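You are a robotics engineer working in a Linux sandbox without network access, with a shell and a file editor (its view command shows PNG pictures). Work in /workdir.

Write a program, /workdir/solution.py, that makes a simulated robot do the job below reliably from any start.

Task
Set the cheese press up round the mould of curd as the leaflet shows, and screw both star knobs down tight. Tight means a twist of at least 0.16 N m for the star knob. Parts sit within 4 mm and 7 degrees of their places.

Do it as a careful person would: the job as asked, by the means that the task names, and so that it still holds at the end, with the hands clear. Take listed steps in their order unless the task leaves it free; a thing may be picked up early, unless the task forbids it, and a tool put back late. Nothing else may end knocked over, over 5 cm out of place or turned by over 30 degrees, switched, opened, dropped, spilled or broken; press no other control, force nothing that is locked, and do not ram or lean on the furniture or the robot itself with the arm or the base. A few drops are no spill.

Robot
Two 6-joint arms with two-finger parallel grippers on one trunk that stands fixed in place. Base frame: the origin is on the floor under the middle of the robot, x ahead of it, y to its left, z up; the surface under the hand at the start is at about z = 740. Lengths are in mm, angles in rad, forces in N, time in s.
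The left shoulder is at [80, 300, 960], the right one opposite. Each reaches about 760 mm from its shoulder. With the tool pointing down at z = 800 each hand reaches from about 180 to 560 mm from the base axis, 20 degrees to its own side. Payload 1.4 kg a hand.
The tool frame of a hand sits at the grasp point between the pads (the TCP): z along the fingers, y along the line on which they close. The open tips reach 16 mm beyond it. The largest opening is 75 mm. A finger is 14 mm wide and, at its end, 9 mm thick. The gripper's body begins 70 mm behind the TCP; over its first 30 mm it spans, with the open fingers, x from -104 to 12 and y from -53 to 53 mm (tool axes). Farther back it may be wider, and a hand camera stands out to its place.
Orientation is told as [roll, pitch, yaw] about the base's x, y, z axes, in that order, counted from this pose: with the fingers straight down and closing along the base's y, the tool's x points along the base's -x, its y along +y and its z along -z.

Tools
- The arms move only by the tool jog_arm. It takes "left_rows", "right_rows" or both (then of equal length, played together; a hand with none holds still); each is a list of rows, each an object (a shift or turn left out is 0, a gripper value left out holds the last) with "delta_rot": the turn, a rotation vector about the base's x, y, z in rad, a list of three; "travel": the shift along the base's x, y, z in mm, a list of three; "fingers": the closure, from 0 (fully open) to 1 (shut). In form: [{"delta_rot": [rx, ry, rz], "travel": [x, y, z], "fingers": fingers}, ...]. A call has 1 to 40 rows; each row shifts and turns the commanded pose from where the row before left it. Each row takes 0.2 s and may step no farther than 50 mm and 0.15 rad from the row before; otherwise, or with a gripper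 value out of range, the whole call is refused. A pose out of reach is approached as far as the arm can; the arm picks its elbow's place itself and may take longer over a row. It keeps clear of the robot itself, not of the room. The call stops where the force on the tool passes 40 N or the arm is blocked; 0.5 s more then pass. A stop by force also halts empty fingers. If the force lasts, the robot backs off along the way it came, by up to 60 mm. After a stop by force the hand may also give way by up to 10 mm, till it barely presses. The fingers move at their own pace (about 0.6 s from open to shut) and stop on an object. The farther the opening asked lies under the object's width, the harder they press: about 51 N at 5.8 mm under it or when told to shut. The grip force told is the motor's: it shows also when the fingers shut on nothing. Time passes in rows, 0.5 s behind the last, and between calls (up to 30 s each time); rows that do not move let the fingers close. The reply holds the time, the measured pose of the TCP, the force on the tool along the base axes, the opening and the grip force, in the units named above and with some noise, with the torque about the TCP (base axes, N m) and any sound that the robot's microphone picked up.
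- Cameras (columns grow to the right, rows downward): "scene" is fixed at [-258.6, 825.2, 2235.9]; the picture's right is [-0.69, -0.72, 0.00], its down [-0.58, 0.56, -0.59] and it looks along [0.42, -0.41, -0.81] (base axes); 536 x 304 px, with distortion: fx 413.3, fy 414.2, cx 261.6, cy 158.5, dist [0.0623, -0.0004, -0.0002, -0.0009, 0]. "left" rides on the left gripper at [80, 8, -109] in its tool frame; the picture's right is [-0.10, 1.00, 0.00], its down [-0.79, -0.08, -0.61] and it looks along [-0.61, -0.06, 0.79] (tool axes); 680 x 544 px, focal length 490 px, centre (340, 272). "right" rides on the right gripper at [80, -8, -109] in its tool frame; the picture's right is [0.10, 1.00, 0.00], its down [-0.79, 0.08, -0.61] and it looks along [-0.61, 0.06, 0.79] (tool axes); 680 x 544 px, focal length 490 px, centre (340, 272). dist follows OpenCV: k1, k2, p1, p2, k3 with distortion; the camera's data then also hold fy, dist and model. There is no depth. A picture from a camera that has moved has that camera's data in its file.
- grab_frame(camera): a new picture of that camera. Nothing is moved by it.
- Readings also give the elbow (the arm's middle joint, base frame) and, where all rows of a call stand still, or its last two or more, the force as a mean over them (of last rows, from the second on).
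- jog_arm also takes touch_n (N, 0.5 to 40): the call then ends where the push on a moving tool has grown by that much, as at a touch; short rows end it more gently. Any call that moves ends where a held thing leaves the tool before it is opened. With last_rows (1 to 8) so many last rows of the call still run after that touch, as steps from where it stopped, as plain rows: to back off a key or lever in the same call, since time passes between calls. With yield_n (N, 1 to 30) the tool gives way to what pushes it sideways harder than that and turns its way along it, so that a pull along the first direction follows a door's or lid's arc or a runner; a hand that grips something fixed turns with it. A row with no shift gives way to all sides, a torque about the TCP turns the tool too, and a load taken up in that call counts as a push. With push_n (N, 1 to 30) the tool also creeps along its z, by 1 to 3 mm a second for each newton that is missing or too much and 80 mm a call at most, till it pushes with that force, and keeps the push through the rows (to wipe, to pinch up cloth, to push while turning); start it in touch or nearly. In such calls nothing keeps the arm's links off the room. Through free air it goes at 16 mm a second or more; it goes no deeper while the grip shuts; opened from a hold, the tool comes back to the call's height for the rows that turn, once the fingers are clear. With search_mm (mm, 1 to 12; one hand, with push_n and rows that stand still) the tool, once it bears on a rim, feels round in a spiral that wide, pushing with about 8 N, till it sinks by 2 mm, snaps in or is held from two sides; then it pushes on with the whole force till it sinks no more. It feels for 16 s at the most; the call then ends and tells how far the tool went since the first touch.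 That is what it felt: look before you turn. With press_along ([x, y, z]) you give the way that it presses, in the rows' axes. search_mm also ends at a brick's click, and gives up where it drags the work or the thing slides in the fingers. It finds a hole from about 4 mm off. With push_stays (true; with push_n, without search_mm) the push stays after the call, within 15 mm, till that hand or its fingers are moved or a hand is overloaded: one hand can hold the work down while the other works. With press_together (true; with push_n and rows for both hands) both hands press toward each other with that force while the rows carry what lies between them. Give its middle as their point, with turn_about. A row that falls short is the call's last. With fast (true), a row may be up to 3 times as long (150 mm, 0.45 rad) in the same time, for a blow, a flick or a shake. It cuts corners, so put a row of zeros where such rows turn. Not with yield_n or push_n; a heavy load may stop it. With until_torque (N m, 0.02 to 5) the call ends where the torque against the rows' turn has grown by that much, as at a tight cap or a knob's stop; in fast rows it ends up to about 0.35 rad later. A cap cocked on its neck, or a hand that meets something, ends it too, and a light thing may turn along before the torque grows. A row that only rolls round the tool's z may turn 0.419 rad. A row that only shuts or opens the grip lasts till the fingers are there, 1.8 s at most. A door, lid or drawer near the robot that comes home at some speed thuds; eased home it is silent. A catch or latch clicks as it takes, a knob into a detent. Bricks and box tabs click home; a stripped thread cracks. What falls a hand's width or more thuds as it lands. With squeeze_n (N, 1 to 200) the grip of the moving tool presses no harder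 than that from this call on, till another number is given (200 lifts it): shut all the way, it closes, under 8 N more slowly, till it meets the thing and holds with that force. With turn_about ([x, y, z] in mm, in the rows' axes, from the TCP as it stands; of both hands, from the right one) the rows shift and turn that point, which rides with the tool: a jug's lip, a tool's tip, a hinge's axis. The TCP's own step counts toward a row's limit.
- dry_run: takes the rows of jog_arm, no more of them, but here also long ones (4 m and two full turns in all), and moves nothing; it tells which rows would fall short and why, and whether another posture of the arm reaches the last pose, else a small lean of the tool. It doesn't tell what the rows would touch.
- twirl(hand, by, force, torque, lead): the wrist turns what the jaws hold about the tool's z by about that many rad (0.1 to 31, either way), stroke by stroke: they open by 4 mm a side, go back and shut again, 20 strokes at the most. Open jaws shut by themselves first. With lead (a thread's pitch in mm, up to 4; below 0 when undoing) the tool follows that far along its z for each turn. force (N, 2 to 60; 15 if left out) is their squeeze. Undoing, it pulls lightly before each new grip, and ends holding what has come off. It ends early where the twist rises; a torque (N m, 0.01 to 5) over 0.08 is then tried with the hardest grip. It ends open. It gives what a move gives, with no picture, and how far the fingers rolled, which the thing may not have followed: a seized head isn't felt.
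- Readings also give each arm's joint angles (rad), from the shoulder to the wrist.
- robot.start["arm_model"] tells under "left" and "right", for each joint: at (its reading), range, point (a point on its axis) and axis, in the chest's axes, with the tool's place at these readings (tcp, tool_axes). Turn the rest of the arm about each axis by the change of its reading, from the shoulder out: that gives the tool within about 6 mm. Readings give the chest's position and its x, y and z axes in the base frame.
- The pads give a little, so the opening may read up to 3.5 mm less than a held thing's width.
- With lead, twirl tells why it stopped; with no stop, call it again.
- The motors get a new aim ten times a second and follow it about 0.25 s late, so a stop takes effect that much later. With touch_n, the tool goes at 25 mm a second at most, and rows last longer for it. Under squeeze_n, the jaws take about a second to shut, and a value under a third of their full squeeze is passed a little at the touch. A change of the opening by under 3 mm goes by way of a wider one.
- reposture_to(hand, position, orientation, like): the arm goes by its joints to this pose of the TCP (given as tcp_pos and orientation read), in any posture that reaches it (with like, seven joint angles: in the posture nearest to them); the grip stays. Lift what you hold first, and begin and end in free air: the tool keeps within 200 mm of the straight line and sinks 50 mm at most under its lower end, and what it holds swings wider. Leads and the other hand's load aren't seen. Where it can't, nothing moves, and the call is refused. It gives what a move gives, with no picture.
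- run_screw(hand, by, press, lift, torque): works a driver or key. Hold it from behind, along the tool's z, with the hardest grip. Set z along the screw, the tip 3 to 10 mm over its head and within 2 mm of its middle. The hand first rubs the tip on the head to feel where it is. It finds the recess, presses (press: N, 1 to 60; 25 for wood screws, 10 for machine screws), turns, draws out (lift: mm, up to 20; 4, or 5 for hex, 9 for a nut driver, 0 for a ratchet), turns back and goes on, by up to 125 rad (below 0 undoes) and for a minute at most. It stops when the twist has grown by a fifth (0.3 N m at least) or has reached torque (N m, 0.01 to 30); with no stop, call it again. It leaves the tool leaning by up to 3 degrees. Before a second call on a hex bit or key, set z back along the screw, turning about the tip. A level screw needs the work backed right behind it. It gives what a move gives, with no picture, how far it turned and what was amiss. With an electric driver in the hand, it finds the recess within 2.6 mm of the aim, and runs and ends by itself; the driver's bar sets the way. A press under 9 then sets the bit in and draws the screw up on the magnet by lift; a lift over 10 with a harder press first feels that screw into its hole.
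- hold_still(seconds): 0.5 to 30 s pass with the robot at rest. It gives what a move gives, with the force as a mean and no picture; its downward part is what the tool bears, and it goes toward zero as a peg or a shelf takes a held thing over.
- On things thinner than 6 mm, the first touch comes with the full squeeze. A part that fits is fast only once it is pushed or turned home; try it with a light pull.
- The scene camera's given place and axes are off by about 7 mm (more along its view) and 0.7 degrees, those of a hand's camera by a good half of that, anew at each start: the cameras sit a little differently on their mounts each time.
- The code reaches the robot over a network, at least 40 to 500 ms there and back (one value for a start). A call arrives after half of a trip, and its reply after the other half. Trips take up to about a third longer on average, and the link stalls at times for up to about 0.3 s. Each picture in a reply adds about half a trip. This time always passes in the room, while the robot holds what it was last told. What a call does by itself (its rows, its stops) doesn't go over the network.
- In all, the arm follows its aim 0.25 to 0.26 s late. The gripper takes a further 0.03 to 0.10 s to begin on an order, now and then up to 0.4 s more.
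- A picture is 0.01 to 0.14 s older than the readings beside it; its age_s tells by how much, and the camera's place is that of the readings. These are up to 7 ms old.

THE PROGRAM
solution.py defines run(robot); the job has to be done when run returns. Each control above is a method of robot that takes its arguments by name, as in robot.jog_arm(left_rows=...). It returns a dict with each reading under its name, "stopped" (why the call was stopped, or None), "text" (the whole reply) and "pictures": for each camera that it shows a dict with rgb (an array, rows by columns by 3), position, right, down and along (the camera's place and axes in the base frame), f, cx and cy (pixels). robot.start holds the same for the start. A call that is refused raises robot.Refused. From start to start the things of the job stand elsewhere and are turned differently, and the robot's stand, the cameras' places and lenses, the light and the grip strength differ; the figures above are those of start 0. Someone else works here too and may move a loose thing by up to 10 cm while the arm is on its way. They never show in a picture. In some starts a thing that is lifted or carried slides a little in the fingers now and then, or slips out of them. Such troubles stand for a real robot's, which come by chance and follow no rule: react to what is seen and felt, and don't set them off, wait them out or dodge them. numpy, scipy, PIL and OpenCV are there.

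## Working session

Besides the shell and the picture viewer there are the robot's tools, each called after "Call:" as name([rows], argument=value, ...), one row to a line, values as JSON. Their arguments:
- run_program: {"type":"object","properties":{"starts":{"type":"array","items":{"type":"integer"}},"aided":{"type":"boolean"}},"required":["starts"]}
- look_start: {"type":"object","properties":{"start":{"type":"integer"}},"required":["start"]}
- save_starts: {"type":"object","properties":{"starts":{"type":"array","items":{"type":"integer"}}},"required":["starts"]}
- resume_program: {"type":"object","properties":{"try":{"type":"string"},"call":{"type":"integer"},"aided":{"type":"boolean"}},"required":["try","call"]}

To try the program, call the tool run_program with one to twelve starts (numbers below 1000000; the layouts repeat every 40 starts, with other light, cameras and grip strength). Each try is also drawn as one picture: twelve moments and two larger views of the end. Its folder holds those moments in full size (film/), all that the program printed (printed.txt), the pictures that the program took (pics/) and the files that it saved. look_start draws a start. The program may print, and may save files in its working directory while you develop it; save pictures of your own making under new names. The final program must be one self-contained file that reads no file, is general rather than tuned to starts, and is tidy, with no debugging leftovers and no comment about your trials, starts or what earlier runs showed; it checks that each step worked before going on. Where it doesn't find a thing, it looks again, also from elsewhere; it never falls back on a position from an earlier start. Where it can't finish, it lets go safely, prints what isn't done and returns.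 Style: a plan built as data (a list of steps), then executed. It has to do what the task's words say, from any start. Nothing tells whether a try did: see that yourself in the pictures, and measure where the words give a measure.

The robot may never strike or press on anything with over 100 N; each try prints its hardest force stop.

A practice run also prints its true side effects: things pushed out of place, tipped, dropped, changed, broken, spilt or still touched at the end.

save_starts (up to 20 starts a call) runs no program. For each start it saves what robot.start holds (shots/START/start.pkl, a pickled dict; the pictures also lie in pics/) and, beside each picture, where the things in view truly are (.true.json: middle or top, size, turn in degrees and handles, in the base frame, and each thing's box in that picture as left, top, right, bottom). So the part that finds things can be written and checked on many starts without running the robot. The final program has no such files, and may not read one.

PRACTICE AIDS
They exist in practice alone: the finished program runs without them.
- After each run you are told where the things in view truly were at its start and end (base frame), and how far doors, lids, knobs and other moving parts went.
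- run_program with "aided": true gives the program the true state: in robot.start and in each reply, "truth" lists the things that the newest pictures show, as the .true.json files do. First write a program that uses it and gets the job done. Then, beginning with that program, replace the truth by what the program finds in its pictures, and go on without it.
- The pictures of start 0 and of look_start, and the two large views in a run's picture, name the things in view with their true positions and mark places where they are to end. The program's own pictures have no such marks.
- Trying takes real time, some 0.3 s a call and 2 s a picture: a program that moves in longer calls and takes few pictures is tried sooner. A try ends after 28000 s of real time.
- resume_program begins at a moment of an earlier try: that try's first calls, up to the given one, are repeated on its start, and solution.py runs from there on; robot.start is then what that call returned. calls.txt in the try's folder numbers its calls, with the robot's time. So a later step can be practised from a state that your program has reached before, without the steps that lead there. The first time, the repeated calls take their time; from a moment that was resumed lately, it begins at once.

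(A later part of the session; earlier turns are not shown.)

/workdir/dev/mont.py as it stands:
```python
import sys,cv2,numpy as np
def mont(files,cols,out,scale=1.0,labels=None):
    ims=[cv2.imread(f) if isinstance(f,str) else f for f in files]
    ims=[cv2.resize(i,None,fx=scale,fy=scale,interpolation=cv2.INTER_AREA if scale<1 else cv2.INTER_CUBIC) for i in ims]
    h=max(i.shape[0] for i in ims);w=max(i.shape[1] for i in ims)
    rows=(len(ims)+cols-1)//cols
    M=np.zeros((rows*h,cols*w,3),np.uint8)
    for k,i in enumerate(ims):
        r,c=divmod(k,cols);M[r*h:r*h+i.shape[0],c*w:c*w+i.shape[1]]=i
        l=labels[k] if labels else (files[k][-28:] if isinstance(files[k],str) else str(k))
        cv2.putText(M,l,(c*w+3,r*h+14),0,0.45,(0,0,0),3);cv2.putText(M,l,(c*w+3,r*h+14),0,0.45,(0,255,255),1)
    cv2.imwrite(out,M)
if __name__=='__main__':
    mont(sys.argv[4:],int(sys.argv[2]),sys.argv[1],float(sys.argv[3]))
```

```bash
cd /workdir; for s in 58 77 41 52; do echo == $s; grep "plan\|lined\|creep\|lower\|placed\|TROUBLE" runs/020_start$s/lines.txt | cut -c1-170; done
```

```text
== 58
[45] plan whey tray [546.3 151.1 741.3] y8.9 l0.0 left tilt 53 at (-4, 60, 18.5) cost 2.2 yaw -3>10 direct 2s
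[59]  creep 1 steps [ 4.4 -8.8 -4.1] then [ 4.4 -8.8 -4.1]
[68]  creep 6 steps [ 0.9 -0.9 -0. ] then [ 0.9 -0.9 -0. ]
[69] lined whey tray (0, 0) [ 0.4 -1.8  4.7] tilt 53 head 8
[74]  creep 5 steps [ 1.5 -2.6 14.1] then [ 0.7 -2.6 14. ]
[74] lower whey tray FAILED [ 0.7 -2.6 13.5]
[86]  creep 8 steps [ 0.3 -0.2 -0.2] then [ 0.3 -0.2 -0.2]
[87] lined whey tray (-2.5, 0) [-0.3 -0.2  6.5] tilt 53 head 8
[94]  creep 7 steps [ 1.5 -2.7  9.8] then [ 2.1 -3.2 10.2]
[94] lower whey tray FAILED [ 2.1 -3.2  9.7]
[101] TROUBLE the left hand was stopped: something is in its way
[109]  creep 5 steps [ 1.4 -0.3  1.3] then [ 1.4 -0.3  1.3]
[114] plan whey tray [543.8 151.9 742.2] y62.5 l0.0 left tilt 25 at (-4, -60, 18.5) cost 2.7 yaw -45>-80 direct 2s
[127]  creep 1 steps [-3.   1.9 -3.3] then [-3.   1.9 -3.3]
[133]  creep 4 steps [ 0.5 -0.7  0.3] then [ 0.5 -0.7  0.3]
[134] lined whey tray (0, 0) [ 1.5 -1.8  6.7] tilt 25 head -78
[145]  creep 11 steps [ 0.8 -0.4  1.7] then [ 0.5 -0.8  2.2]
[145] lower whey tray OK [ 0.5 -0.8  1.7]
[148] placed whey tray was [ 2.8 -0.7 22. ] y30.2 l0.0 seen [ 0.7  0.1 22.5] y32.8 l0.2 sc 0.83 fill 0.98 n239
[151] plan mould [738.8 126.3 743.7] y0.0 l0.1 left tilt 60 at (4, 41, 73) cost 1.7 yaw -10>10 direct 2s
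[164]  creep 1 steps [-0.1  1.   1.4] then [-0.1  1.   1.4]
[165] lined mould (0, 0) [0.1 0.6 7.6] tilt 60 head 10
[176]  creep 11 steps [ 1.4 -1.   3.4] then [ 1.7 -0.4  4.3]
[176] lower mould OK [ 1.7 -0.4  3.8]
[180] placed mould was [ 3.2 -1.4 27. ] y20.3 l0.0 seen [ 1.6 -0.8 29.9] y20.3 l0.4 sc 0.76 fill -0.28 n179
[183] plan follower [526.3 311.5 743.3] y0.0 l0.0 left tilt 42 at (0, 0, 35) cost 0.3 yaw 10>-30 direct 0s
[186]  match follower [527.1 311.7 742.9] y0.0 l0.0 shift [ 0.8  0.2 -0.4] sc 0.79 fill 0.90 n169
[188]  match follower [527.  313.8 742.2] y0.0 l0.1 shift [-0.1  2.1 -0.7] sc 0.84 fill 0.87 n167
[197]  creep 2 steps [-1.8  1.4  0.7] then [-1.8  1.4  0.7]
[200]  creep 2 steps [-0.9  0.2 -2.6] then [-0.9  0.2 -2.6]
[201] lined follower (0, 0) [-0.4  0.9  2. ] tilt 42 head -30
[205]  creep 4 steps [-0.3  0.3  0.3] then [-0.3  0.3  0.3]
[215]  creep 9 steps [ 0.8 -0.2  1.8] then [ 1.1 -0.9  2.4]
[215] lower follower OK [ 1.1 -0.9  1.9]
[218] placed follower was [ 1.6 -3.4 80. ] y-40.0 l0.0 seen [ 1.5 -1.7 81.9] y-40.0 l0.5 sc 0.75 fill 0.85 n91
[221] plan pusher block [764.4 247.5 741.2] y0.0 l0.1 left tilt 60 at (0, 0, 34) cost 2.4 yaw -0>-30 direct 0s
[236]  creep 2 steps [ 1.1  0.3 -0.7] then [ 1.1  0.3 -0.7]
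[237] lined pusher block (0, 0) [0.9 0.5 4.7] tilt 60 head -30
[242]  creep 5 steps [-1.5  0.2 -2.1] then [-1.5  0.2 -2.1]
[254]  creep 11 steps [ 1.1 -1.2  1.7] then [ 1.3 -1.   2.6]
[254] lower pusher block OK [ 1.3 -1.   2.1]
[257] placed pusher block was [ 4.  -2.6 91. ] y-30.1 l0.0 seen [ 2.2 -1.3 93.5] y-30.1 l0.3 sc 0.87 fill 0.96 n98
== 77
[45] plan whey tray [517.  106.7 739.9] y21.5 l0.0 right tilt 47 at (-4, 60, 18.5) cost 1.9 yaw 33>20 direct 2s
[61]  creep 4 steps [-0.2 -1.  -1.6] then [-0.2 -1.  -1.6]
[62] lined whey tray (0, 0) [ 0.5 -1.1  4.2] tilt 46 head 22
[68]  creep 6 steps [1.2 0.9 1.4] then [1.2 0.9 1.4]
[68] lower whey tray OK [1.2 0.9 0.9]
[71] placed whey tray was [ 1.3 -1.4 22. ] y9.6 l0.0 seen [ 0.8 -0.1 23.4] y5.5 l0.3 sc 0.86 fill 0.94 n225
[74] plan mould [673.   64.8 742. ] y0.0 l0.0 left tilt 47 at (-2, -42, 70) cost 0.7 yaw -30>-50 direct 1s
[86]  creep 1 steps [ 0.1 -1.1 -0. ] then [ 0.1 -1.1 -0. ]
[87] lined mould (0, 0) [-0.7 -1.5  5.8] tilt 46 head -50
[99]  creep 12 steps [ 1.  -1.1  2.1] then [ 1.3 -0.9  2.5]
[99] lower mould OK [ 1.3 -0.9  2. ]
[103] placed mould was [ 5.5 -0.2 27. ] y-20.0 l0.0 seen [ 2.1  0.9 28.6] y-20.0 l0.0 sc 0.66 fill 0.20 n190
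[106] plan follower [494.  245.3 741.5] y0.0 l0.0 left tilt 42 at (0, 0, 35) cost 0.6 yaw -20>-30 direct 1s
[109]  match follower [495.2 245.2 741.9] y0.0 l0.0 shift [ 1.2 -0.1  0.4] sc 0.77 fill 0.92 n161
[111]  match follower [495.3 243.5 742. ] y0.0 l0.1 shift [ 0.1 -1.7  0.1] sc 0.69 fill 0.88 n167
[121]  creep 3 steps [ 0.4  0.2 -2. ] then [ 0.4  0.2 -2. ]
[122] lined follower (0, 0) [-0.2  0.8  4.3] tilt 41 head -30
[127]  creep 5 steps [0.8 0.2 1.3] then [0.8 0.2 1.3]
[138]  creep 10 steps [ 1.  -0.5  1.7] then [ 1.2 -0.3  2. ]
[138] lower follower OK [ 1.2 -0.3  1.5]
[141] placed follower was [ 4.   0.9 80. ] y-9.9 l0.0 seen [ 3.1 -0.2 80.9] y-9.9 l0.4 sc 0.70 fill 0.85 n92
[144] plan pusher block [362.7 230.9 739.7] y0.0 l0.0 right tilt 35 at (0, 0, 34) cost 2.0 yaw 60>20 direct 2s
[159]  creep 2 steps [ 0.4 -0.6  0.8] then [ 0.4 -0.6  0.8]
[160] lined pusher block (0, 0) [ 0.2 -0.1  7.1] tilt 34 head 20
[165]  creep 5 steps [ 0.2 -0.2  0.6] then [ 0.2 -0.2  0.6]
[174]  creep 8 steps [1.6 0.5 1.3] then [1.6 0.5 1.3]
[174] lower pusher block OK [1.6 0.5 0.8]
[177] placed pusher block was [ 1.8 -1.9 91. ] y-40.1 l0.0 seen [ 2.  -0.3 92.7] y-40.1 l0.2 sc 0.86 fill 0.88 n140
== 41
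[43] plan whey tray [437.8 212.1 740. ] y30.1 l0.0 right tilt 35 at (-4, 60, 18.5) cost 1.9 yaw 78>59 direct 3s
[47] TROUBLE the whey tray is not where it was
[52] plan whey tray [470.7 306.9 739.6] y30.6 l0.0 left tilt 25 at (-4, -60, 18.5) cost 2.0 yaw -17>-61 direct 2s
[67]  creep 3 steps [-0.9  1.2 -2.2] then [-0.9  1.2 -2.2]
[72]  creep 3 steps [-1.2  0.3 -2.8] then [-1.2  0.3 -2.8]
[73] lined whey tray (0, 0) [-1.1  0.6  2.7] tilt 25 head -69
[78]  creep 5 steps [ 0.5 -0.6  1.3] then [ 0.5 -0.6  1.3]
[78] lower whey tray OK [ 0.5 -0.6  0.8]
[81] placed whey tray was [ 2.2 -0.3 22. ] y-20.2 l0.0 seen [ 1.  -0.  22.8] y-16.3 l0.2 sc 0.81 fill 0.98 n240
[84] plan mould [693.4 214.6 740.9] y-0.0 l0.1 left tilt 47 at (-2, 42, 70) cost 0.7 yaw 0>19 direct 1s
[95]  creep 1 steps [0.9 1.  1.2] then [0.9 1.  1.2]
[96] lined mould (0, 0) [1.3 1.4 6.5] tilt 47 head 30
[103]  creep 7 steps [ 0.7 -0.4  1.3] then [ 0.7 -0.4  1.3]
[103] lower mould OK [ 0.7 -0.4  0.8]
[107] placed mould was [ 0.3 -0.2 27. ] y29.8 l0.0 seen [ 1.2 -2.1 27.9] y29.8 l0.3 sc 0.68 fill 0.31 n202
[110] plan follower [587.7 345.9 741.7] y0.0 l0.0 left tilt 42 at (0, 0, 35) cost 0.4 yaw -0>-31 direct 0s
[113]  match follower [586.4 347.3 741.9] y-0.0 l0.1 shift [-1.3  1.5  0.1] sc 0.84 fill 0.91 n169
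[115]  match follower [586.6 345.3 741.4] y-0.0 l0.1 shift [ 0.2 -2.  -0.4] sc 0.76 fill 0.86 n168
[125]  creep 4 steps [0.1 0.1 0.1] then [0.1 0.1 0.1]
[126] lined follower (0, 0) [-0.1  1.1  6.1] tilt 42 head -31
[131]  creep 5 steps [-0.3  0.1  1.5] then [-0.3  0.1  1.5]
[135]  creep 3 steps [-0.1  0.3  1.5] then [-0.1  0.3  1.5]
[135] lower follower OK [-0.1  0.3  1. ]
[138] placed follower was [ 0.9  2.8 80. ] y-30.1 l0.0 seen [ 0.1 -0.4 80.9] y-30.1 l0.4 sc 0.71 fill 0.83 n89
[141] plan pusher block [557.8 208.4 740. ] y0.0 l0.1 left tilt 42 at (0, 0, 34) cost 2.0 yaw -10>-31 direct 2s
[154]  creep 3 steps [ 0.2  0.7 -0.9] then [ 0.2  0.7 -0.9]
[155] lined pusher block (0, 0) [0.1 1.6 5.2] tilt 41 head -31
[160]  creep 5 steps [-0.1 -0.3 -0.7] then [-0.1 -0.3 -0.7]
[169]  creep 8 steps [0.9 0.1 1. ] then [0.9 0.1 1. ]
[169] lower pusher block OK [0.9 0.1 0.5]
[172] placed pusher block was [ 2.5  2.8 91. ] y-20.0 l0.0 seen [ 1.2 -0.1 92. ] y-20.0 l0.3 sc 0.77 fill 0.91 n118
== 52
[47] plan whey tray [468.2 288.9 740.3] y-5.1 l0.0 left tilt 25 at (-4, 60, 18.5) cost 1.8 yaw 7>60 direct 2s
[58]  creep 1 steps [-2.9  1.6 -0.1] then [-2.9  1.6 -0.1]
[60]  creep 1 steps [0.1 0.  0.5] then [0.1 0.  0.5]
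[61] lined whey tray (0, 0) [0.  0.1 4.2] tilt 25 head 63
[68]  creep 7 steps [1.  0.3 1.3] then [1.  0.3 1.3]
[68] lower whey tray OK [1.  0.3 0.8]
[71] placed whey tray was [ 1.9  1.4 22. ] y49.9 l0.0 seen [ 0.8 -0.1 23.2] y51.2 l0.3 sc 0.74 fill 0.93 n260
[74] plan mould [693.6 244.3 742.1] y0.0 l0.1 left tilt 42 at (-2, 42, 70) cost 0.6 yaw -0>30 direct 2s
[87]  creep 2 steps [-0.5 -0.  -2.6] then [-0.5 -0.  -2.6]
[91]  creep 2 steps [ 1.2  0.2 -0.4] then [ 1.2  0.2 -0.4]
[92] lined mould (0, 0) [ 1.1 -0.4  5.6] tilt 42 head 30
[103]  creep 11 steps [ 1.  -0.9  1.3] then [ 1.  -0.9  1.3]
[103] lower mould OK [ 1.  -0.9  0.8]
[106] placed mould was [ 2.6  1.9 27. ] y30.0 l0.0 seen [ 1.5 -0.5 29. ] y30.0 l0.1 sc 0.67 fill 0.40 n212
[109] plan follower [637.9 383.6 742.2] y0.0 l0.0 left tilt 35 at (0, 0, 35) cost 0.2 yaw 10>-30 direct 0s
[112]  match follower [637.5 384.3 742.4] y-0.0 l0.0 shift [-0.4  0.7  0.2] sc 0.78 fill 0.95 n168
[114]  match follower [637.5 386.1 742.5] y-0.0 l0.0 shift [0.  1.8 0.1] sc 0.76 fill 0.90 n167
[123]  creep 2 steps [ 0.8 -1.2  1.3] then [ 0.8 -1.2  1.3]
[124] lined follower (0, 0) [ 0.3 -1.5  7.5] tilt 35 head -20
[129]  creep 5 steps [ 0.1 -0.   0.4] then [ 0.1 -0.   0.4]
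[135]  creep 5 steps [ 0.7 -0.6  1.3] then [ 0.7 -0.6  1.3]
[135] lower follower OK [ 0.7 -0.6  0.8]
[138] placed follower was [ 3.4  1.7 80. ] y-30.0 l0.0 seen [ 1.6 -0.7 81.4] y-30.0 l0.6 sc 0.69 fill 0.90 n93
[141] plan pusher block [453.7 440.6 740.7] y0.0 l0.0 left tilt 35 at (0, 0, 34) cost 2.3 yaw 50>-30 direct 2s
[155]  creep 3 steps [-0.5  1.  -3.3] then [-0.5  1.  -3.3]
[156] lined pusher block (0, 0) [-0.4  0.5  3.8] tilt 34 head -30
[161]  creep 5 steps [0.  0.3 0.8] then [0.  0.3 0.8]
[168]  creep 6 steps [ 0.6 -0.2  1.3] then [ 0.6 -0.2  1.3]
[168] lower pusher block OK [ 0.6 -0.2  0.8]
[171] placed pusher block was [ 1.8  1.  91. ] y-80.1 l0.0 seen [ 0.3 -1.4 92.2] y-80.1 l0.3 sc 0.78 fill 0.84 n131
```

```bash
cd /workdir; awk '/STATE 0/,/TROUBLE/' runs/020_start58/lines.txt | cut -c1-170 | sed -n 12,75p; ls runs/020_start58 runs/020_start58/film | head -40; ls runs/020_start58/ov | sed -n 20,50p | tr '\n' ' '
```

```text
[53]   mv l 1 [541. 213. 789.] err [-5.9  1.8 -9.4] [ 0.6  1.7 -0.3] F [0.5, -0.4, -3.4] w 4.3  
[54]  load shift [-1.2 -0.5 -1.1] turn [ 1.  -0.5 -1.3] sc 0.82 fill 0.59 n120 
[55]   mv l 2 [535.   3. 809.] err [-1.4  5.6  7.6] [ 1.9 -0.8  0.3] F [-5.7, 3.6, 0.5] w 4.2  
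[56]   mv l 1 [535.   3. 809.] err [-0.1  2.9  6.5] [ 1.  -0.7  1.1] F [-12.0, 6.1, 3.3] w 4.2  
[57]   mv l 1 [535.   3. 809.] err [0.3 2.3 6.1] [ 0.7 -0.8  1.3] F [-11.4, 5.0, 4.6] w 4.3  
[58]  load shift [0.4 0.2 0.2] turn [-0.2 -0.   0.2] sc 0.84 fill 0.60 n120 
[58]  assembly [ 0.9 -1.  -0.9] 0.63 n103
[59]   mv l 1 [536.   2. 811.] err [  4.4  -8.8 -12.9] [-2.8  1.2 -2. ] F [0.1, -0.4, 0.0] w 4.2  
[59]  creep 1 steps [ 4.4 -8.8 -4.1] then [ 4.4 -8.8 -4.1]
[60]  load shift [ 0.2  0.  -0. ] turn [-0.1 -0.   0.1] sc 0.82 fill 0.60 n121 
[60]  assembly [ 0.8 -0.6  1.4] 0.51 n126
[61]   mv l 2 [536.   3. 811.] err [-0.9 -1.5 -7.2] [-0.2  0.8 -1.3] F [2.0, -2.1, -5.2] w 4.2  
[62]   mv l 1 [536.   3. 811.] err [-3.3  0.5 -5.1] [ 0.5  0.8 -0.4] F [1.1, -2.7, -2.7] w 4.2  
[63]   mv l 1 [536.   3. 803.] err [-1.8  0.   1.5] [ 0.   0.3 -0. ] F [-3.8, 2.8, -1.2] w 4.2  
[64]   mv l 1 [536.   3. 803.] err [-0.2 -0.2  2.3] [ 0.1 -0.3  0.3] F [-2.5, 1.1, -0.4] w 4.2  
[65]   mv l 1 [536.   3. 803.] err [ 0.3 -0.8  2.4] [ 0.  -0.3 -0. ] F [-3.8, 2.9, 0.3] w 4.2  
[66]   mv l 1 [536.   3. 803.] err [ 2.3 -1.9  2.3] [-0.4 -0.7  0.1] F [-4.3, 2.6, -1.2] w 4.2  
[67]   mv l 1 [536.   3. 803.] err [ 2.8 -2.1  2. ] [-0.5 -0.8  0.1] F [-0.8, -2.1, 0.3] w 4.2  
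[68]   mv l 1 [536.   3. 803.] err [ 0.9 -0.9 -0. ] [-0.1 -0.1 -0.3] F [-0.7, -0.7, -1.3] w 4.2  
[68]  creep 6 steps [ 0.9 -0.9 -0. ] then [ 0.9 -0.9 -0. ]
[69]  load shift [0.3 0.  0. ] turn [-0.1 -0.1  0.2] sc 0.82 fill 0.60 n121 
[69]  assembly [1.1 0.3 1.5] 0.57 n112
[69] lined whey tray (0, 0) [ 0.4 -1.8  4.7] tilt 53 head 8
[70]   mv l 1 [536.   3. 799.] err [-0.2 -1.7  3. ] [ 0.1 -0.  -0.3] F [-2.2, 0.0, -0.6] w 4.2  
[71]   mv l 1 [536.   3. 798.] err [ 0.6 -2.2  3.5] [-0.3 -0.4 -0.3] F [-0.2, -2.7, 0.7] w 4.2  
[72]   mv l 1 [536.   3. 798.] err [ 0.6 -2.1  1.6] [-0.3 -0.1 -0.1] F [-1.9, -2.3, 0.9] w 4.2  
[73]   mv l 1 [536.   3. 796.] err [ 1.5 -2.6  2.8] [-0.6 -0.6 -0.3] F [-1.6, -2.6, 1.0] w 4.2  
[74]   mv l 1 [540.  -5. 806.] err [-2.6  6.1 -7.8] [1.1 1.  0.7] F [-6.9, 5.4, 1.4] w 4.2  
[74]  creep 5 steps [ 1.5 -2.6 14.1] then [ 0.7 -2.6 14. ]
[74] lower whey tray FAILED [ 0.7 -2.6 13.5]
[75]   mv l 1 [537.   1. 811.] err [ -2.7   1.7 -11.1] [ 0.6  1.  -0.2] F [-0.2, -1.7, -2.8] w 4.2  
[76]   mv l 1 [537.   1. 811.] err [-4.2  2.6 -4.3] [0.5 1.2 0.1] F [3.4, -3.7, -4.8] w 4.2  
[77]   mv l 1 [533.   3. 809.] err [ 0.6  0.9 -1.2] [-0.   0.3  0.1] F [1.4, -2.1, -2.6] w 4.2  
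[78]  load shift [0.2 0.1 0. ] turn [-0.1 -0.1  0.1] sc 0.81 fill 0.60 n121 
[78]  assembly [0.8 0.2 2.2] 0.60 n103
[79]   mv l 1 [534.   3. 805.] err [-0.  -0.   2.4] [-0.2 -0.2  0.1] F [1.5, -1.5, -1.8] w 4.2  
[80]   mv l 1 [534.   3. 805.] err [-0.1  0.1  2.8] [-0.1 -0.1  0. ] F [-1.8, 0.2, -1.1] w 4.2  
[81]   mv l 1 [534.   3. 805.] err [ 0.1 -0.   2.6] [-0.1 -0.1  0. ] F [-1.7, -0.6, 0.1] w 4.2  
[82]   mv l 1 [534.   3. 805.] err [ 0.5 -0.4  2.4] [-0.1 -0.3  0.1] F [-2.8, 0.5, 0.2] w 4.2  
[83]   mv l 1 [534.   3. 805.] err [ 1.5 -0.8  1.7] [-0.1 -0.6 -0.2] F [-2.2, 1.5, 1.7] w 4.2  
[84]   mv l 1 [534.   3. 805.] err [ 1.3 -0.8  1.8] [-0.2 -0.5  0. ] F [-1.7, 1.0, 0.3] w 4.2  
[85]   mv l 1 [534.   3. 805.] err [ 0.8 -0.5  1.8] [-0.1  0.   0.3] F [-2.1, -0.3, 0.4] w 4.2  
[86]   mv l 1 [534.   3. 805.] err [ 0.3 -0.2 -0.2] [-0.2 -0.2  0.2] F [0.7, -2.3, -0.3] w 4.2  
[86]  creep 8 steps [ 0.3 -0.2 -0.2] then [ 0.3 -0.2 -0.2]
[87]  load shift [ 0.2  0.  -0.1] turn [-0.  -0.   0.1] sc 0.83 fill 0.60 n121 
[87]  assembly [1.2 0.3 1.4] 0.59 n111
[87] lined whey tray (-2.5, 0) [-0.3 -0.2  6.5] tilt 53 head 8
[88]   mv l 1 [534.   3. 801.] err [ 0.4 -0.1  2.1] [ 0.  -0.5 -0.3] F [-1.7, -0.7, 1.4] w 4.2  
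[89]   mv l 1 [534.   3. 799.] err [-0.9  0.4 -0.9] [0.1 0.2 0.1] F [-3.3, 0.9, 0.6] w 4.2  
[90]   mv l 1 [534.   3. 794.] err [ 0.  -0.2  2.1] [0.2 0.1 0.2] F [-4.0, 1.2, 1.3] w 4.2  
[91]   mv l 1 [534.   3. 793.] err [ 2.5 -1.4  3.3] [-0.3 -1.   0.3] F [-4.7, 0.4, 1.7] w 4.2  
[92]   mv l 1 [534.   3. 792.] err [ 1.5 -3.1  2.6] [-0.8 -0.6 -0.2] F [-2.3, -0.3, -0.5] w 4.2  
[93]   mv l 1 [534.   3. 790.] err [ 1.5 -2.7  3.5] [-0.7 -0.3 -0.1] F [-2.7, 0.4, 2.4] w 4.2  
[94]   mv l 1 [539.  -5. 803.] err [-2.8  4.5 -8.6] [0.9 1.1 0.1] F [-1.9, -0.2, 1.2] w 4.2  
[94]  creep 7 steps [ 1.5 -2.7  9.8] then [ 2.1 -3.2 10.2]
[94] lower whey tray FAILED [ 2.1 -3.2  9.7]
[95]   mv l 1 [537.  -0. 811.] err [ -3.6   3.6 -14. ] [ 1.   1.3 -0.1] F [-0.6, -0.9, -1.9] w 4.2  
[96]   mv l 1 [537.  -0. 811.] err [-3.7  3.1 -4.4] [ 0.8  1.3 -0.1] F [0.6, -2.4, -2.3] w 4.2  
[97]   mv l 1 [539.   4. 809.] err [-5.2  0.3 -2.6] [ 0.2  0.6 -0.2] F [-4.9, -0.1, -2.2] w 4.2  
[98]  load shift [-0.  -0.  -0.5] turn [ 0.2 -0.1 -0.2] sc 0.84 fill 0.61 n119 
[98]  assembly [1.3 0.8 2.2] 0.57 n108
[99]   mv l 2 [540.   4. 811.] err [-9.4  2.3 -4.6] [ 1.2  2.  -0.2] F [-9.5, 1.1, -1.3] w 4.2  
[100]   mv l 1 [540.   4. 811.] err [14.8 -5.4 11.2] [-2.  -2.7  0.2] F [-0.2, -1.4, -2.2] w 4.2  
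[101]   mv l 1 [540.   4. 811.] err [ 8.2 -4.3  9.6] [-1.2 -2.1 -0.7] F [2.4, -3.1, -0.7] w 4.2  
runs/020_start58:
calls.txt
film
film.png
lines.txt
log.pkl
ov
pics
printed.txt
solution.py
state0.pkl
state1.pkl
state2.pkl
state3.pkl
state4.pkl

runs/020_start58/film:
00_0s.png
01_20s.png
02_64s.png
03_83s.png
04_103s.png
05_134s.png
06_159s.png
07_201s.png
08_241s.png
09_287s.png
10_358s.png
11_401s.png
069_load.png 078_assembly.png 078_load.png 087_assembly.png 087_load.png 098_assembly.png 098_load.png 104_load.png 114_scan.png 117_match.png 119_match.png 123_load.png 125_assembly.png 125_load.png 128_assembly.png 128_load.png 134_assembly.png 134_load.png 148_assembly.png 148_placed.png 151_scan.png 154_match.png 156_match.png 160_load.png 163_assembly.png 163_load.png 165_assembly.png 165_load.png 180_assembly.png 180_placed.png 183_scan.png 
```

```bash
cd /workdir; awk '/STATE 1/,/STATE 3/' runs/020_start77/lines.txt | cut -c1-150 | grep -v "match\|scan"
```

```text
[71] STATE 1
[72]   mv r 1 [ 330. -390. 1010.] err [-2.8  1.6 -0.8] [-0.4  0.2 -0. ] F [-0.1, 1.1, -0.4] w 13.5  
[73]   mv l 1 [579.  97. 883.] err [-1.2  0.4  2.1] [-0.6 -0.2  0.1] F [-2.1, 1.0, 0.0] w 74.9  
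[74] plan mould [673.   64.8 742. ] y0.0 l0.0 left tilt 47 at (-2, -42, 70) cost 0.7 yaw -30>-50 direct 1s
[75]   mv l 1 [614.  51. 850.] err [ 1.9 -1.2  1.6] [ 0.1 -0.   0.4] F [0.0, 1.1, 0.8] w 74.9  
[76]   open l 28 -> 28.2 0.0 
[78]   mv l 2 [646.  32. 817.] err [-0.3  0.6 -0.4] [ 0.  -0.3 -0.2] F [-2.3, 1.5, 0.7] w 28.2  
[80]   open l 0 -> 6.1 50.2 
[81]   mv l 1 [646.  33. 843.] err [ -7.6   3.6 -24.2] [1.3 2.7 0.2] F [-0.5, 0.0, -3.0] w 6.1  
[82]  load shift [ 1.7 -1.  -2.6] turn [-0.2 -1.2  0.3] sc 0.73 fill 0.01 n148 
[83]   mv l 3 [ 470. -128.  871.] err [-5.2  4.1 -3.7] [ 0.7  1.8 -0.4] F [3.4, -2.8, -2.8] w 6.1  
[84]   mv l 1 [ 470. -128.  871.] err [-0.6  2.  -0.8] [0.5 0.3 0.1] F [-1.9, 2.4, -3.3] w 6.1  
[85]  load shift [-0.  -0.1  0.2] turn [ 0.1 -0.  -0.1] sc 0.67 fill -0.20 n149 
[85]  assembly [2.7 0.7 1.9] 0.62 n119
[86]   mv l 1 [ 473. -127.  867.] err [ 0.1 -1.1 -0. ] [-0.2 -0.1  0.1] F [-1.6, 2.4, -3.1] w 6.1  
[86]  creep 1 steps [ 0.1 -1.1 -0. ] then [ 0.1 -1.1 -0. ]
[87]  load shift [ 0.  -0.1 -0.1] turn [ 0.  -0.1 -0. ] sc 0.66 fill -0.18 n149 
[87]  assembly [3.3 1.1 2.2] 0.65 n107
[87] lined mould (0, 0) [-0.7 -1.5  5.8] tilt 46 head -50
[88]   mv l 1 [ 474. -127.  863.] err [ 0.1 -1.2  2.6] [-0.4 -0.2  0.1] F [0.7, -0.3, -2.5] w 6.1  
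[89]   mv l 1 [ 474. -127.  861.] err [-0.6 -0.2 -2. ] [ 0.1  0.1 -0.1] F [0.8, -1.9, -3.2] w 6.1  
[90]   mv l 1 [ 474. -127.  855.] err [ 0.5 -0.2  2.7] [-0.  -0.1 -0.1] F [0.0, 0.0, -3.0] w 6.1  
[91]   mv l 1 [ 474. -127.  854.] err [-0.5 -0.7  0.7] [-0.1 -0.1 -0.2] F [-3.4, 3.6, -2.1] w 6.1  
[92]   mv l 1 [ 474. -127.  851.] err [-0.3  0.4 -0.7] [ 0.1 -0.  -0.1] F [4.2, -4.0, -2.6] w 6.1  
[93]   mv l 1 [ 474. -127.  846.] err [0.7 1.1 1.2] [-0.  -0.1 -0. ] F [2.3, -3.3, -1.9] w 6.1  
[94]   mv l 1 [ 474. -127.  843.] err [ 0.8 -0.2  1.4] [-0.2 -0.2 -0.1] F [-0.4, -1.2, -1.6] w 6.1  
[95]   mv l 1 [ 474. -127.  842.] err [ 0.9 -0.4  2.1] [-0.2 -0.3  0.2] F [0.5, -0.9, -1.2] w 6.1  
[96]   mv l 1 [ 474. -127.  842.] err [ 0.6 -1.1  2.1] [-0.1 -0.2  0.1] F [0.0, 0.8, -1.9] w 6.1  
[97]   mv l 1 [ 474. -127.  842.] err [ 1.9 -0.6  1.6] [-0.2 -0.3  0.1] F [-2.0, 1.3, -0.9] w 6.1  
[98]   mv l 1 [ 474. -127.  842.] err [ 1.  -1.1  2.1] [-0.2 -0.5  0.1] F [2.5, -2.6, -1.0] w 6.1  
[99]   mv l 1 [ 478. -131.  854.] err [-3.2  3.1 -9.3] [ 0.9  1.3 -0.2] F [0.2, -1.5, -2.4] w 6.1  
[99]  creep 12 steps [ 1.  -1.1  2.1] then [ 1.3 -0.9  2.5]
[99] lower mould OK [ 1.3 -0.9  2. ]
[100]   open l 14 -> 14.0 0.0 
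[101]   mv l 1 [ 458. -106.  893.] err [ 2.3 -4.7  5.1] [-0.9 -1.1 -0.1] F [2.2, -2.1, 0.5] w 14.0  
[102]   mv l 1 [ 458. -106.  893.] err [ 0.2  1.4 -1. ] [ 0.2 -0.3 -0.2] F [-0.1, 0.5, -0.5] w 14.0  
[103]  assembly [2.3 0.7 1. ] 0.80 n109
[103] placed mould was [ 5.5 -0.2 27. ] y-20.0 l0.0 seen [ 2.1  0.9 28.6] y-20.0 l0.0 sc 0.66 fill 0.20 n190
[103] STATE 2
[104]   mv l 2 [462. 241. 897.] err [-1.3  0.7  6.5] [ 0.2 -0.5  0. ] F [-3.5, 1.1, -0.5] w 14.0  
[105]   open l 75 -> 74.4 0.0 
[106] plan follower [494.  245.3 741.5] y0.0 l0.0 left tilt 42 at (0, 0, 35) cost 0.6 yaw -20>-30 direct 1s
[107]   mv l 1 [457. 259. 818.] err [ 2.9 -0.5 -1. ] [-0.1 -0.1  0.2] F [0.7, 0.0, 0.1] w 74.4  
[108]   open l 46.5 -> 46.4 0.1 
[110]   mv l 2 [490. 247. 781.] err [-2.1  0.8 -0.4] [-0.   0.4 -0.4] F [-1.0, -0.1, 0.1] w 46.4  
[112]   mv l 1 [490. 245. 782.] err [1.6 0.3 0.7] [-0.2 -0.2  0.1] F [-1.1, 0.8, -0.3] w 46.4  
[113]   mv l 1 [490. 245. 782.] err [-0.2  0.5 -0.3] [-0.   0.1  0.1] F [-0.2, 0.2, -2.0] w 46.4  
[114]   open l 0 -> 22.3 49.5 
[115]   mv l 1 [491. 246. 808.] err [-4.6  0.1 -7.5] [ 0.1  1.1 -0.1] F [0.3, 0.6, -1.1] w 22.4  
[116]  load shift [-0.3  0.1  0.3] turn [-0.2 -0.6  0.1] sc 0.72 fill 0.70 n167 
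[117]   mv l 2 [ 499. -102.  896.] err [ 1.1 -0.   3.3] [-0.  -0.5  0.2] F [-5.8, 6.1, -2.4] w 22.4  
[118]  load shift [ 0.1  0.  -0.2] turn [ 0.1  0.1 -0. ] sc 0.73 fill 0.87 n167 
[118]  assembly [2.4 1.7 0.6] 0.73 n164
[119]   mv l 1 [ 502. -100.  896.] err [-0.  -0.6  1.3] [-0.  -0.3  0.2] F [-0.3, 0.0, 0.0] w 22.3  
[120]   mv l 1 [ 502. -100.  893.] err [ 0.2 -0.4  0.2] [ 0.1 -0.1 -0.4] F [-1.1, 1.5, 0.4] w 22.3  
[121]   mv l 1 [ 502. -100.  891.] err [ 0.4  0.2 -2. ] [0.2 0.5 0.1] F [-5.9, 5.6, -2.2] w 22.3  
[121]  creep 3 steps [ 0.4  0.2 -2. ] then [ 0.4  0.2 -2. ]
[122]  load shift [ 0.2  0.1 -0.5] turn [ 0.   0.1 -0. ] sc 0.64 fill 0.77 n166 
[122]  assembly [2.7 1.4 0.6] 0.68 n213
[122] lined follower (0, 0) [-0.2  0.8  4.3] tilt 41 head -30
[123]   mv l 1 [ 502. -101.  885.] err [ 0.6  0.7 -2.4] [-0.1  0.1 -0. ] F [4.6, -5.8, -0.8] w 22.3  
[124]   mv l 1 [ 502. -101.  879.] err [-0.1 -0.1  2.2] [ 0.1  0.1 -0.2] F [-0.1, 0.1, -1.3] w 22.3  
[125]   mv l 1 [ 502. -101.  877.] err [ 0.6 -0.3  3. ] [-0.1 -0.2 -0.1] F [0.1, 0.0, -0.2] w 22.3  
[126]   mv l 1 [ 502. -101.  876.] err [-0.8 -0.2 -1.7] [0.  0.  0.1] F [1.0, -0.5, -0.2] w 22.3  
[127]   mv l 1 [ 502. -101.  871.] err [0.8 0.2 1.3] [-0.2 -0.1  0.2] F [-0.4, 0.5, 0.1] w 22.3  
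[127]  creep 5 steps [0.8 0.2 1.3] then [0.8 0.2 1.3]
[128]  load shift [-0.2 -0.  -0.6] turn [ 0.  -0.2 -0. ] sc 0.51 fill 0.78 n95 
[129]   mv l 1 [ 502. -101.  868.] err [ 0.3 -0.2  1.5] [-0.  -0.2  0. ] F [-0.7, 0.5, -0.3] w 22.3  
[130]   mv l 1 [ 502. -101.  865.] err [-0.3  0.7 -1.5] [ 0.1 -0.  -0. ] F [-0.7, -0.4, -0.1] w 22.3  
[131]   mv l 1 [ 502. -101.  860.] err [ 0.3 -0.4  1.3] [-0.  -0.1 -0.1] F [-0.8, 1.6, -0.7] w 22.3  
[132]   mv l 1 [ 502. -101.  859.] err [ 0.8 -0.9  1.8] [-0.1 -0.2  0. ] F [0.9, -1.0, 1.2] w 22.3  
[133]   mv l 1 [ 502. -101.  859.] err [ 0.9 -0.8  2. ] [-0.1 -0.2  0. ] F [-0.5, 0.3, 1.1] w 22.3  
[134]   mv l 1 [ 502. -101.  859.] err [ 0.6 -0.9  2. ] [-0.3 -0.3 -0.1] F [0.2, 0.4, 1.1] w 22.3  
[135]   mv l 1 [ 502. -101.  859.] err [ 0.7 -0.7  1.9] [-0.4 -0.3 -0.1] F [-0.2, 1.0, 2.4] w 22.3  
[136]   mv l 1 [ 502. -101.  859.] err [ 0.8 -0.9  1.8] [-0.1 -0.1  0.1] F [0.0, -0.8, 1.9] w 22.3  
[137]   mv l 1 [ 502. -101.  859.] err [ 1.  -0.5  1.7] [-0.2 -0.3  0. ] F [1.0, -1.1, 3.4] w 22.3  
[138]   mv l 1 [ 507. -105.  870.] err [-3.3  3.4 -8.4] [0.6 0.9 0.1] F [-1.2, 0.9, 1.4] w 22.3  
[138]  creep 10 steps [ 1.  -0.5  1.7] then [ 1.2 -0.3  2. ]
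[138] lower follower OK [ 1.2 -0.3  1.5]
[139]   open l 32.5 -> 32.2 0.1 
[140]   mv l 1 [475. -85. 898.] err [ 1.   0.1 -4.3] [ 0.2  0.2 -0.2] F [2.1, -1.8, -0.6] w 32.2  
[141]  assembly [ 0.2 -0.4  1.7] 0.60 n351
[141] placed follower was [ 4.   0.9 80. ] y-9.9 l0.0 seen [ 3.1 -0.2 80.9] y-9.9 l0.4 sc 0.70 fill 0.85 n92
[141] STATE 3
```

```bash
cd /workdir; cat > dev/b7.py <<'E'
from fin import *
L=pickle.load(open(f'/workdir/runs/{sys.argv[1]}/log.pkl','rb'));s=sys.argv[2]
np.set_printoptions(precision=2,formatter={'float':lambda x:f'{x:7.2f}'})
for n in range(int(sys.argv[3]),int(sys.argv[4])+1):
    name,kw,r=L[n]
    if name=='jog_arm': print(n,f"t{r['t']:.0f}",np.array(r[s+'_joint angles'])[[0,1,3,4,5,6]],r[s+'_wrist_force'],r[s+'_torque'],[l for l in r['text'].split('\n') if 'allow' in l or 'reach' in l])
E
cd dev; python b7.py 020_start58 left 53 75; cd ..; python - <<'E'
import cv2,numpy as np
ims=[cv2.imread(f'/workdir/runs/020_start58/film/{n}.png') for n in ('03_83s','04_103s','05_134s')]
print(ims[0].shape)
cv2.imwrite('/workdir/dev/m1.png',np.hstack(ims[1:]))
E
```

```text
53 t112 [   0.19    0.61    2.20   -0.61    1.63    0.13] [0.5, -0.4, -3.4] [0.02, -0.03, -0.02] ["left joints allow a turn about the tool's z of: [2.094, -1.92]"]
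55 t119 [   0.71    0.80    1.57    0.01    2.20    0.63] [-5.7, 3.6, 0.5] [-0.01, -0.35, 0.13] ["left joints allow a turn about the tool's z of: [2.793, -1.396]"]
56 t120 [   0.71    0.81    1.55    0.03    2.20    0.66] [-12.0, 6.1, 3.3] [-0.06, -0.72, 0.28] ["left joints allow a turn about the tool's z of: [2.793, -1.396]"]
57 t122 [   0.71    0.81    1.55    0.02    2.20    0.66] [-11.4, 5.0, 4.6] [-0.09, -1.07, 0.28] ["left joints allow a turn about the tool's z of: [2.793, -1.396]"]
59 t124 [   0.69    0.85    1.54   -0.03    2.10    0.65] [0.1, -0.4, 0.0] [0.06, 0.04, 0.05] ["left joints allow a turn about the tool's z of: [2.793, -1.396]"]
61 t126 [   0.70    0.83    1.56   -0.01    2.13    0.64] [2.0, -2.1, -5.2] [0.13, -0.05, -0.03] ["left joints allow a turn about the tool's z of: [2.793, -1.396]"]
62 t128 [   0.70    0.82    1.56    0.01    2.15    0.65] [1.1, -2.7, -2.7] [0.04, 0.05, -0.04] ["left joints allow a turn about the tool's z of: [2.793, -1.396]"]
63 t129 [   0.70    0.82    1.56    0.00    2.16    0.66] [-3.8, 2.8, -1.2] [0.01, -0.09, -0.04] ["left joints allow a turn about the tool's z of: [2.793, -1.396]"]
64 t130 [   0.70    0.83    1.56   -0.01    2.17    0.66] [-2.5, 1.1, -0.4] [0.1, -0.07, 0.01] ["left joints allow a turn about the tool's z of: [2.793, -1.396]"]
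65 t131 [   0.70    0.83    1.56   -0.01    2.17    0.65] [-3.8, 2.9, 0.3] [0.08, 0.0, -0.08] ["left joints allow a turn about the tool's z of: [2.793, -1.396]"]
66 t132 [   0.70    0.83    1.56   -0.02    2.16    0.65] [-4.3, 2.6, -1.2] [0.05, -0.02, -0.02] ["left joints allow a turn about the tool's z of: [2.793, -1.396]"]
67 t133 [   0.70    0.83    1.56   -0.03    2.17    0.65] [-0.8, -2.1, 0.3] [0.17, 0.05, -0.02] ["left joints allow a turn about the tool's z of: [2.793, -1.396]"]
68 t134 [   0.70    0.83    1.56   -0.02    2.16    0.65] [-0.7, -0.7, -1.3] [0.12, -0.12, 0.02] ["left joints allow a turn about the tool's z of: [2.793, -1.396]"]
70 t136 [   0.70    0.83    1.56   -0.02    2.16    0.65] [-2.2, 0.0, -0.6] [0.27, -0.11, -0.01] ["left joints allow a turn about the tool's z of: [2.793, -1.396]"]
71 t138 [   0.70    0.83    1.57   -0.04    2.15    0.65] [-0.2, -2.7, 0.7] [0.32, -0.01, 0.03] ["left joints allow a turn about the tool's z of: [2.793, -1.396]"]
72 t139 [   0.70    0.84    1.56   -0.03    2.15    0.65] [-1.9, -2.3, 0.9] [0.26, -0.15, 0.02] ["left joints allow a turn about the tool's z of: [2.793, -1.396]"]
73 t140 [   0.70    0.84    1.58   -0.05    2.15    0.65] [-1.6, -2.6, 1.0] [0.46, -0.05, 0.03] ["left joints allow a turn about the tool's z of: [2.793, -1.396]"]
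74 t141 [   0.70    0.84    1.57   -0.04    2.15    0.65] [-6.9, 5.4, 1.4] [0.09, -0.05, -0.05] ["left joints allow a turn about the tool's z of: [2.793, -1.396]"]
75 t142 [   0.70    0.83    1.56   -0.01    2.15    0.65] [-0.2, -1.7, -2.8] [0.18, -0.07, 0.01] ["left joints allow a turn about the tool's z of: [2.793, -1.396]"]
(400, 640, 3)
```

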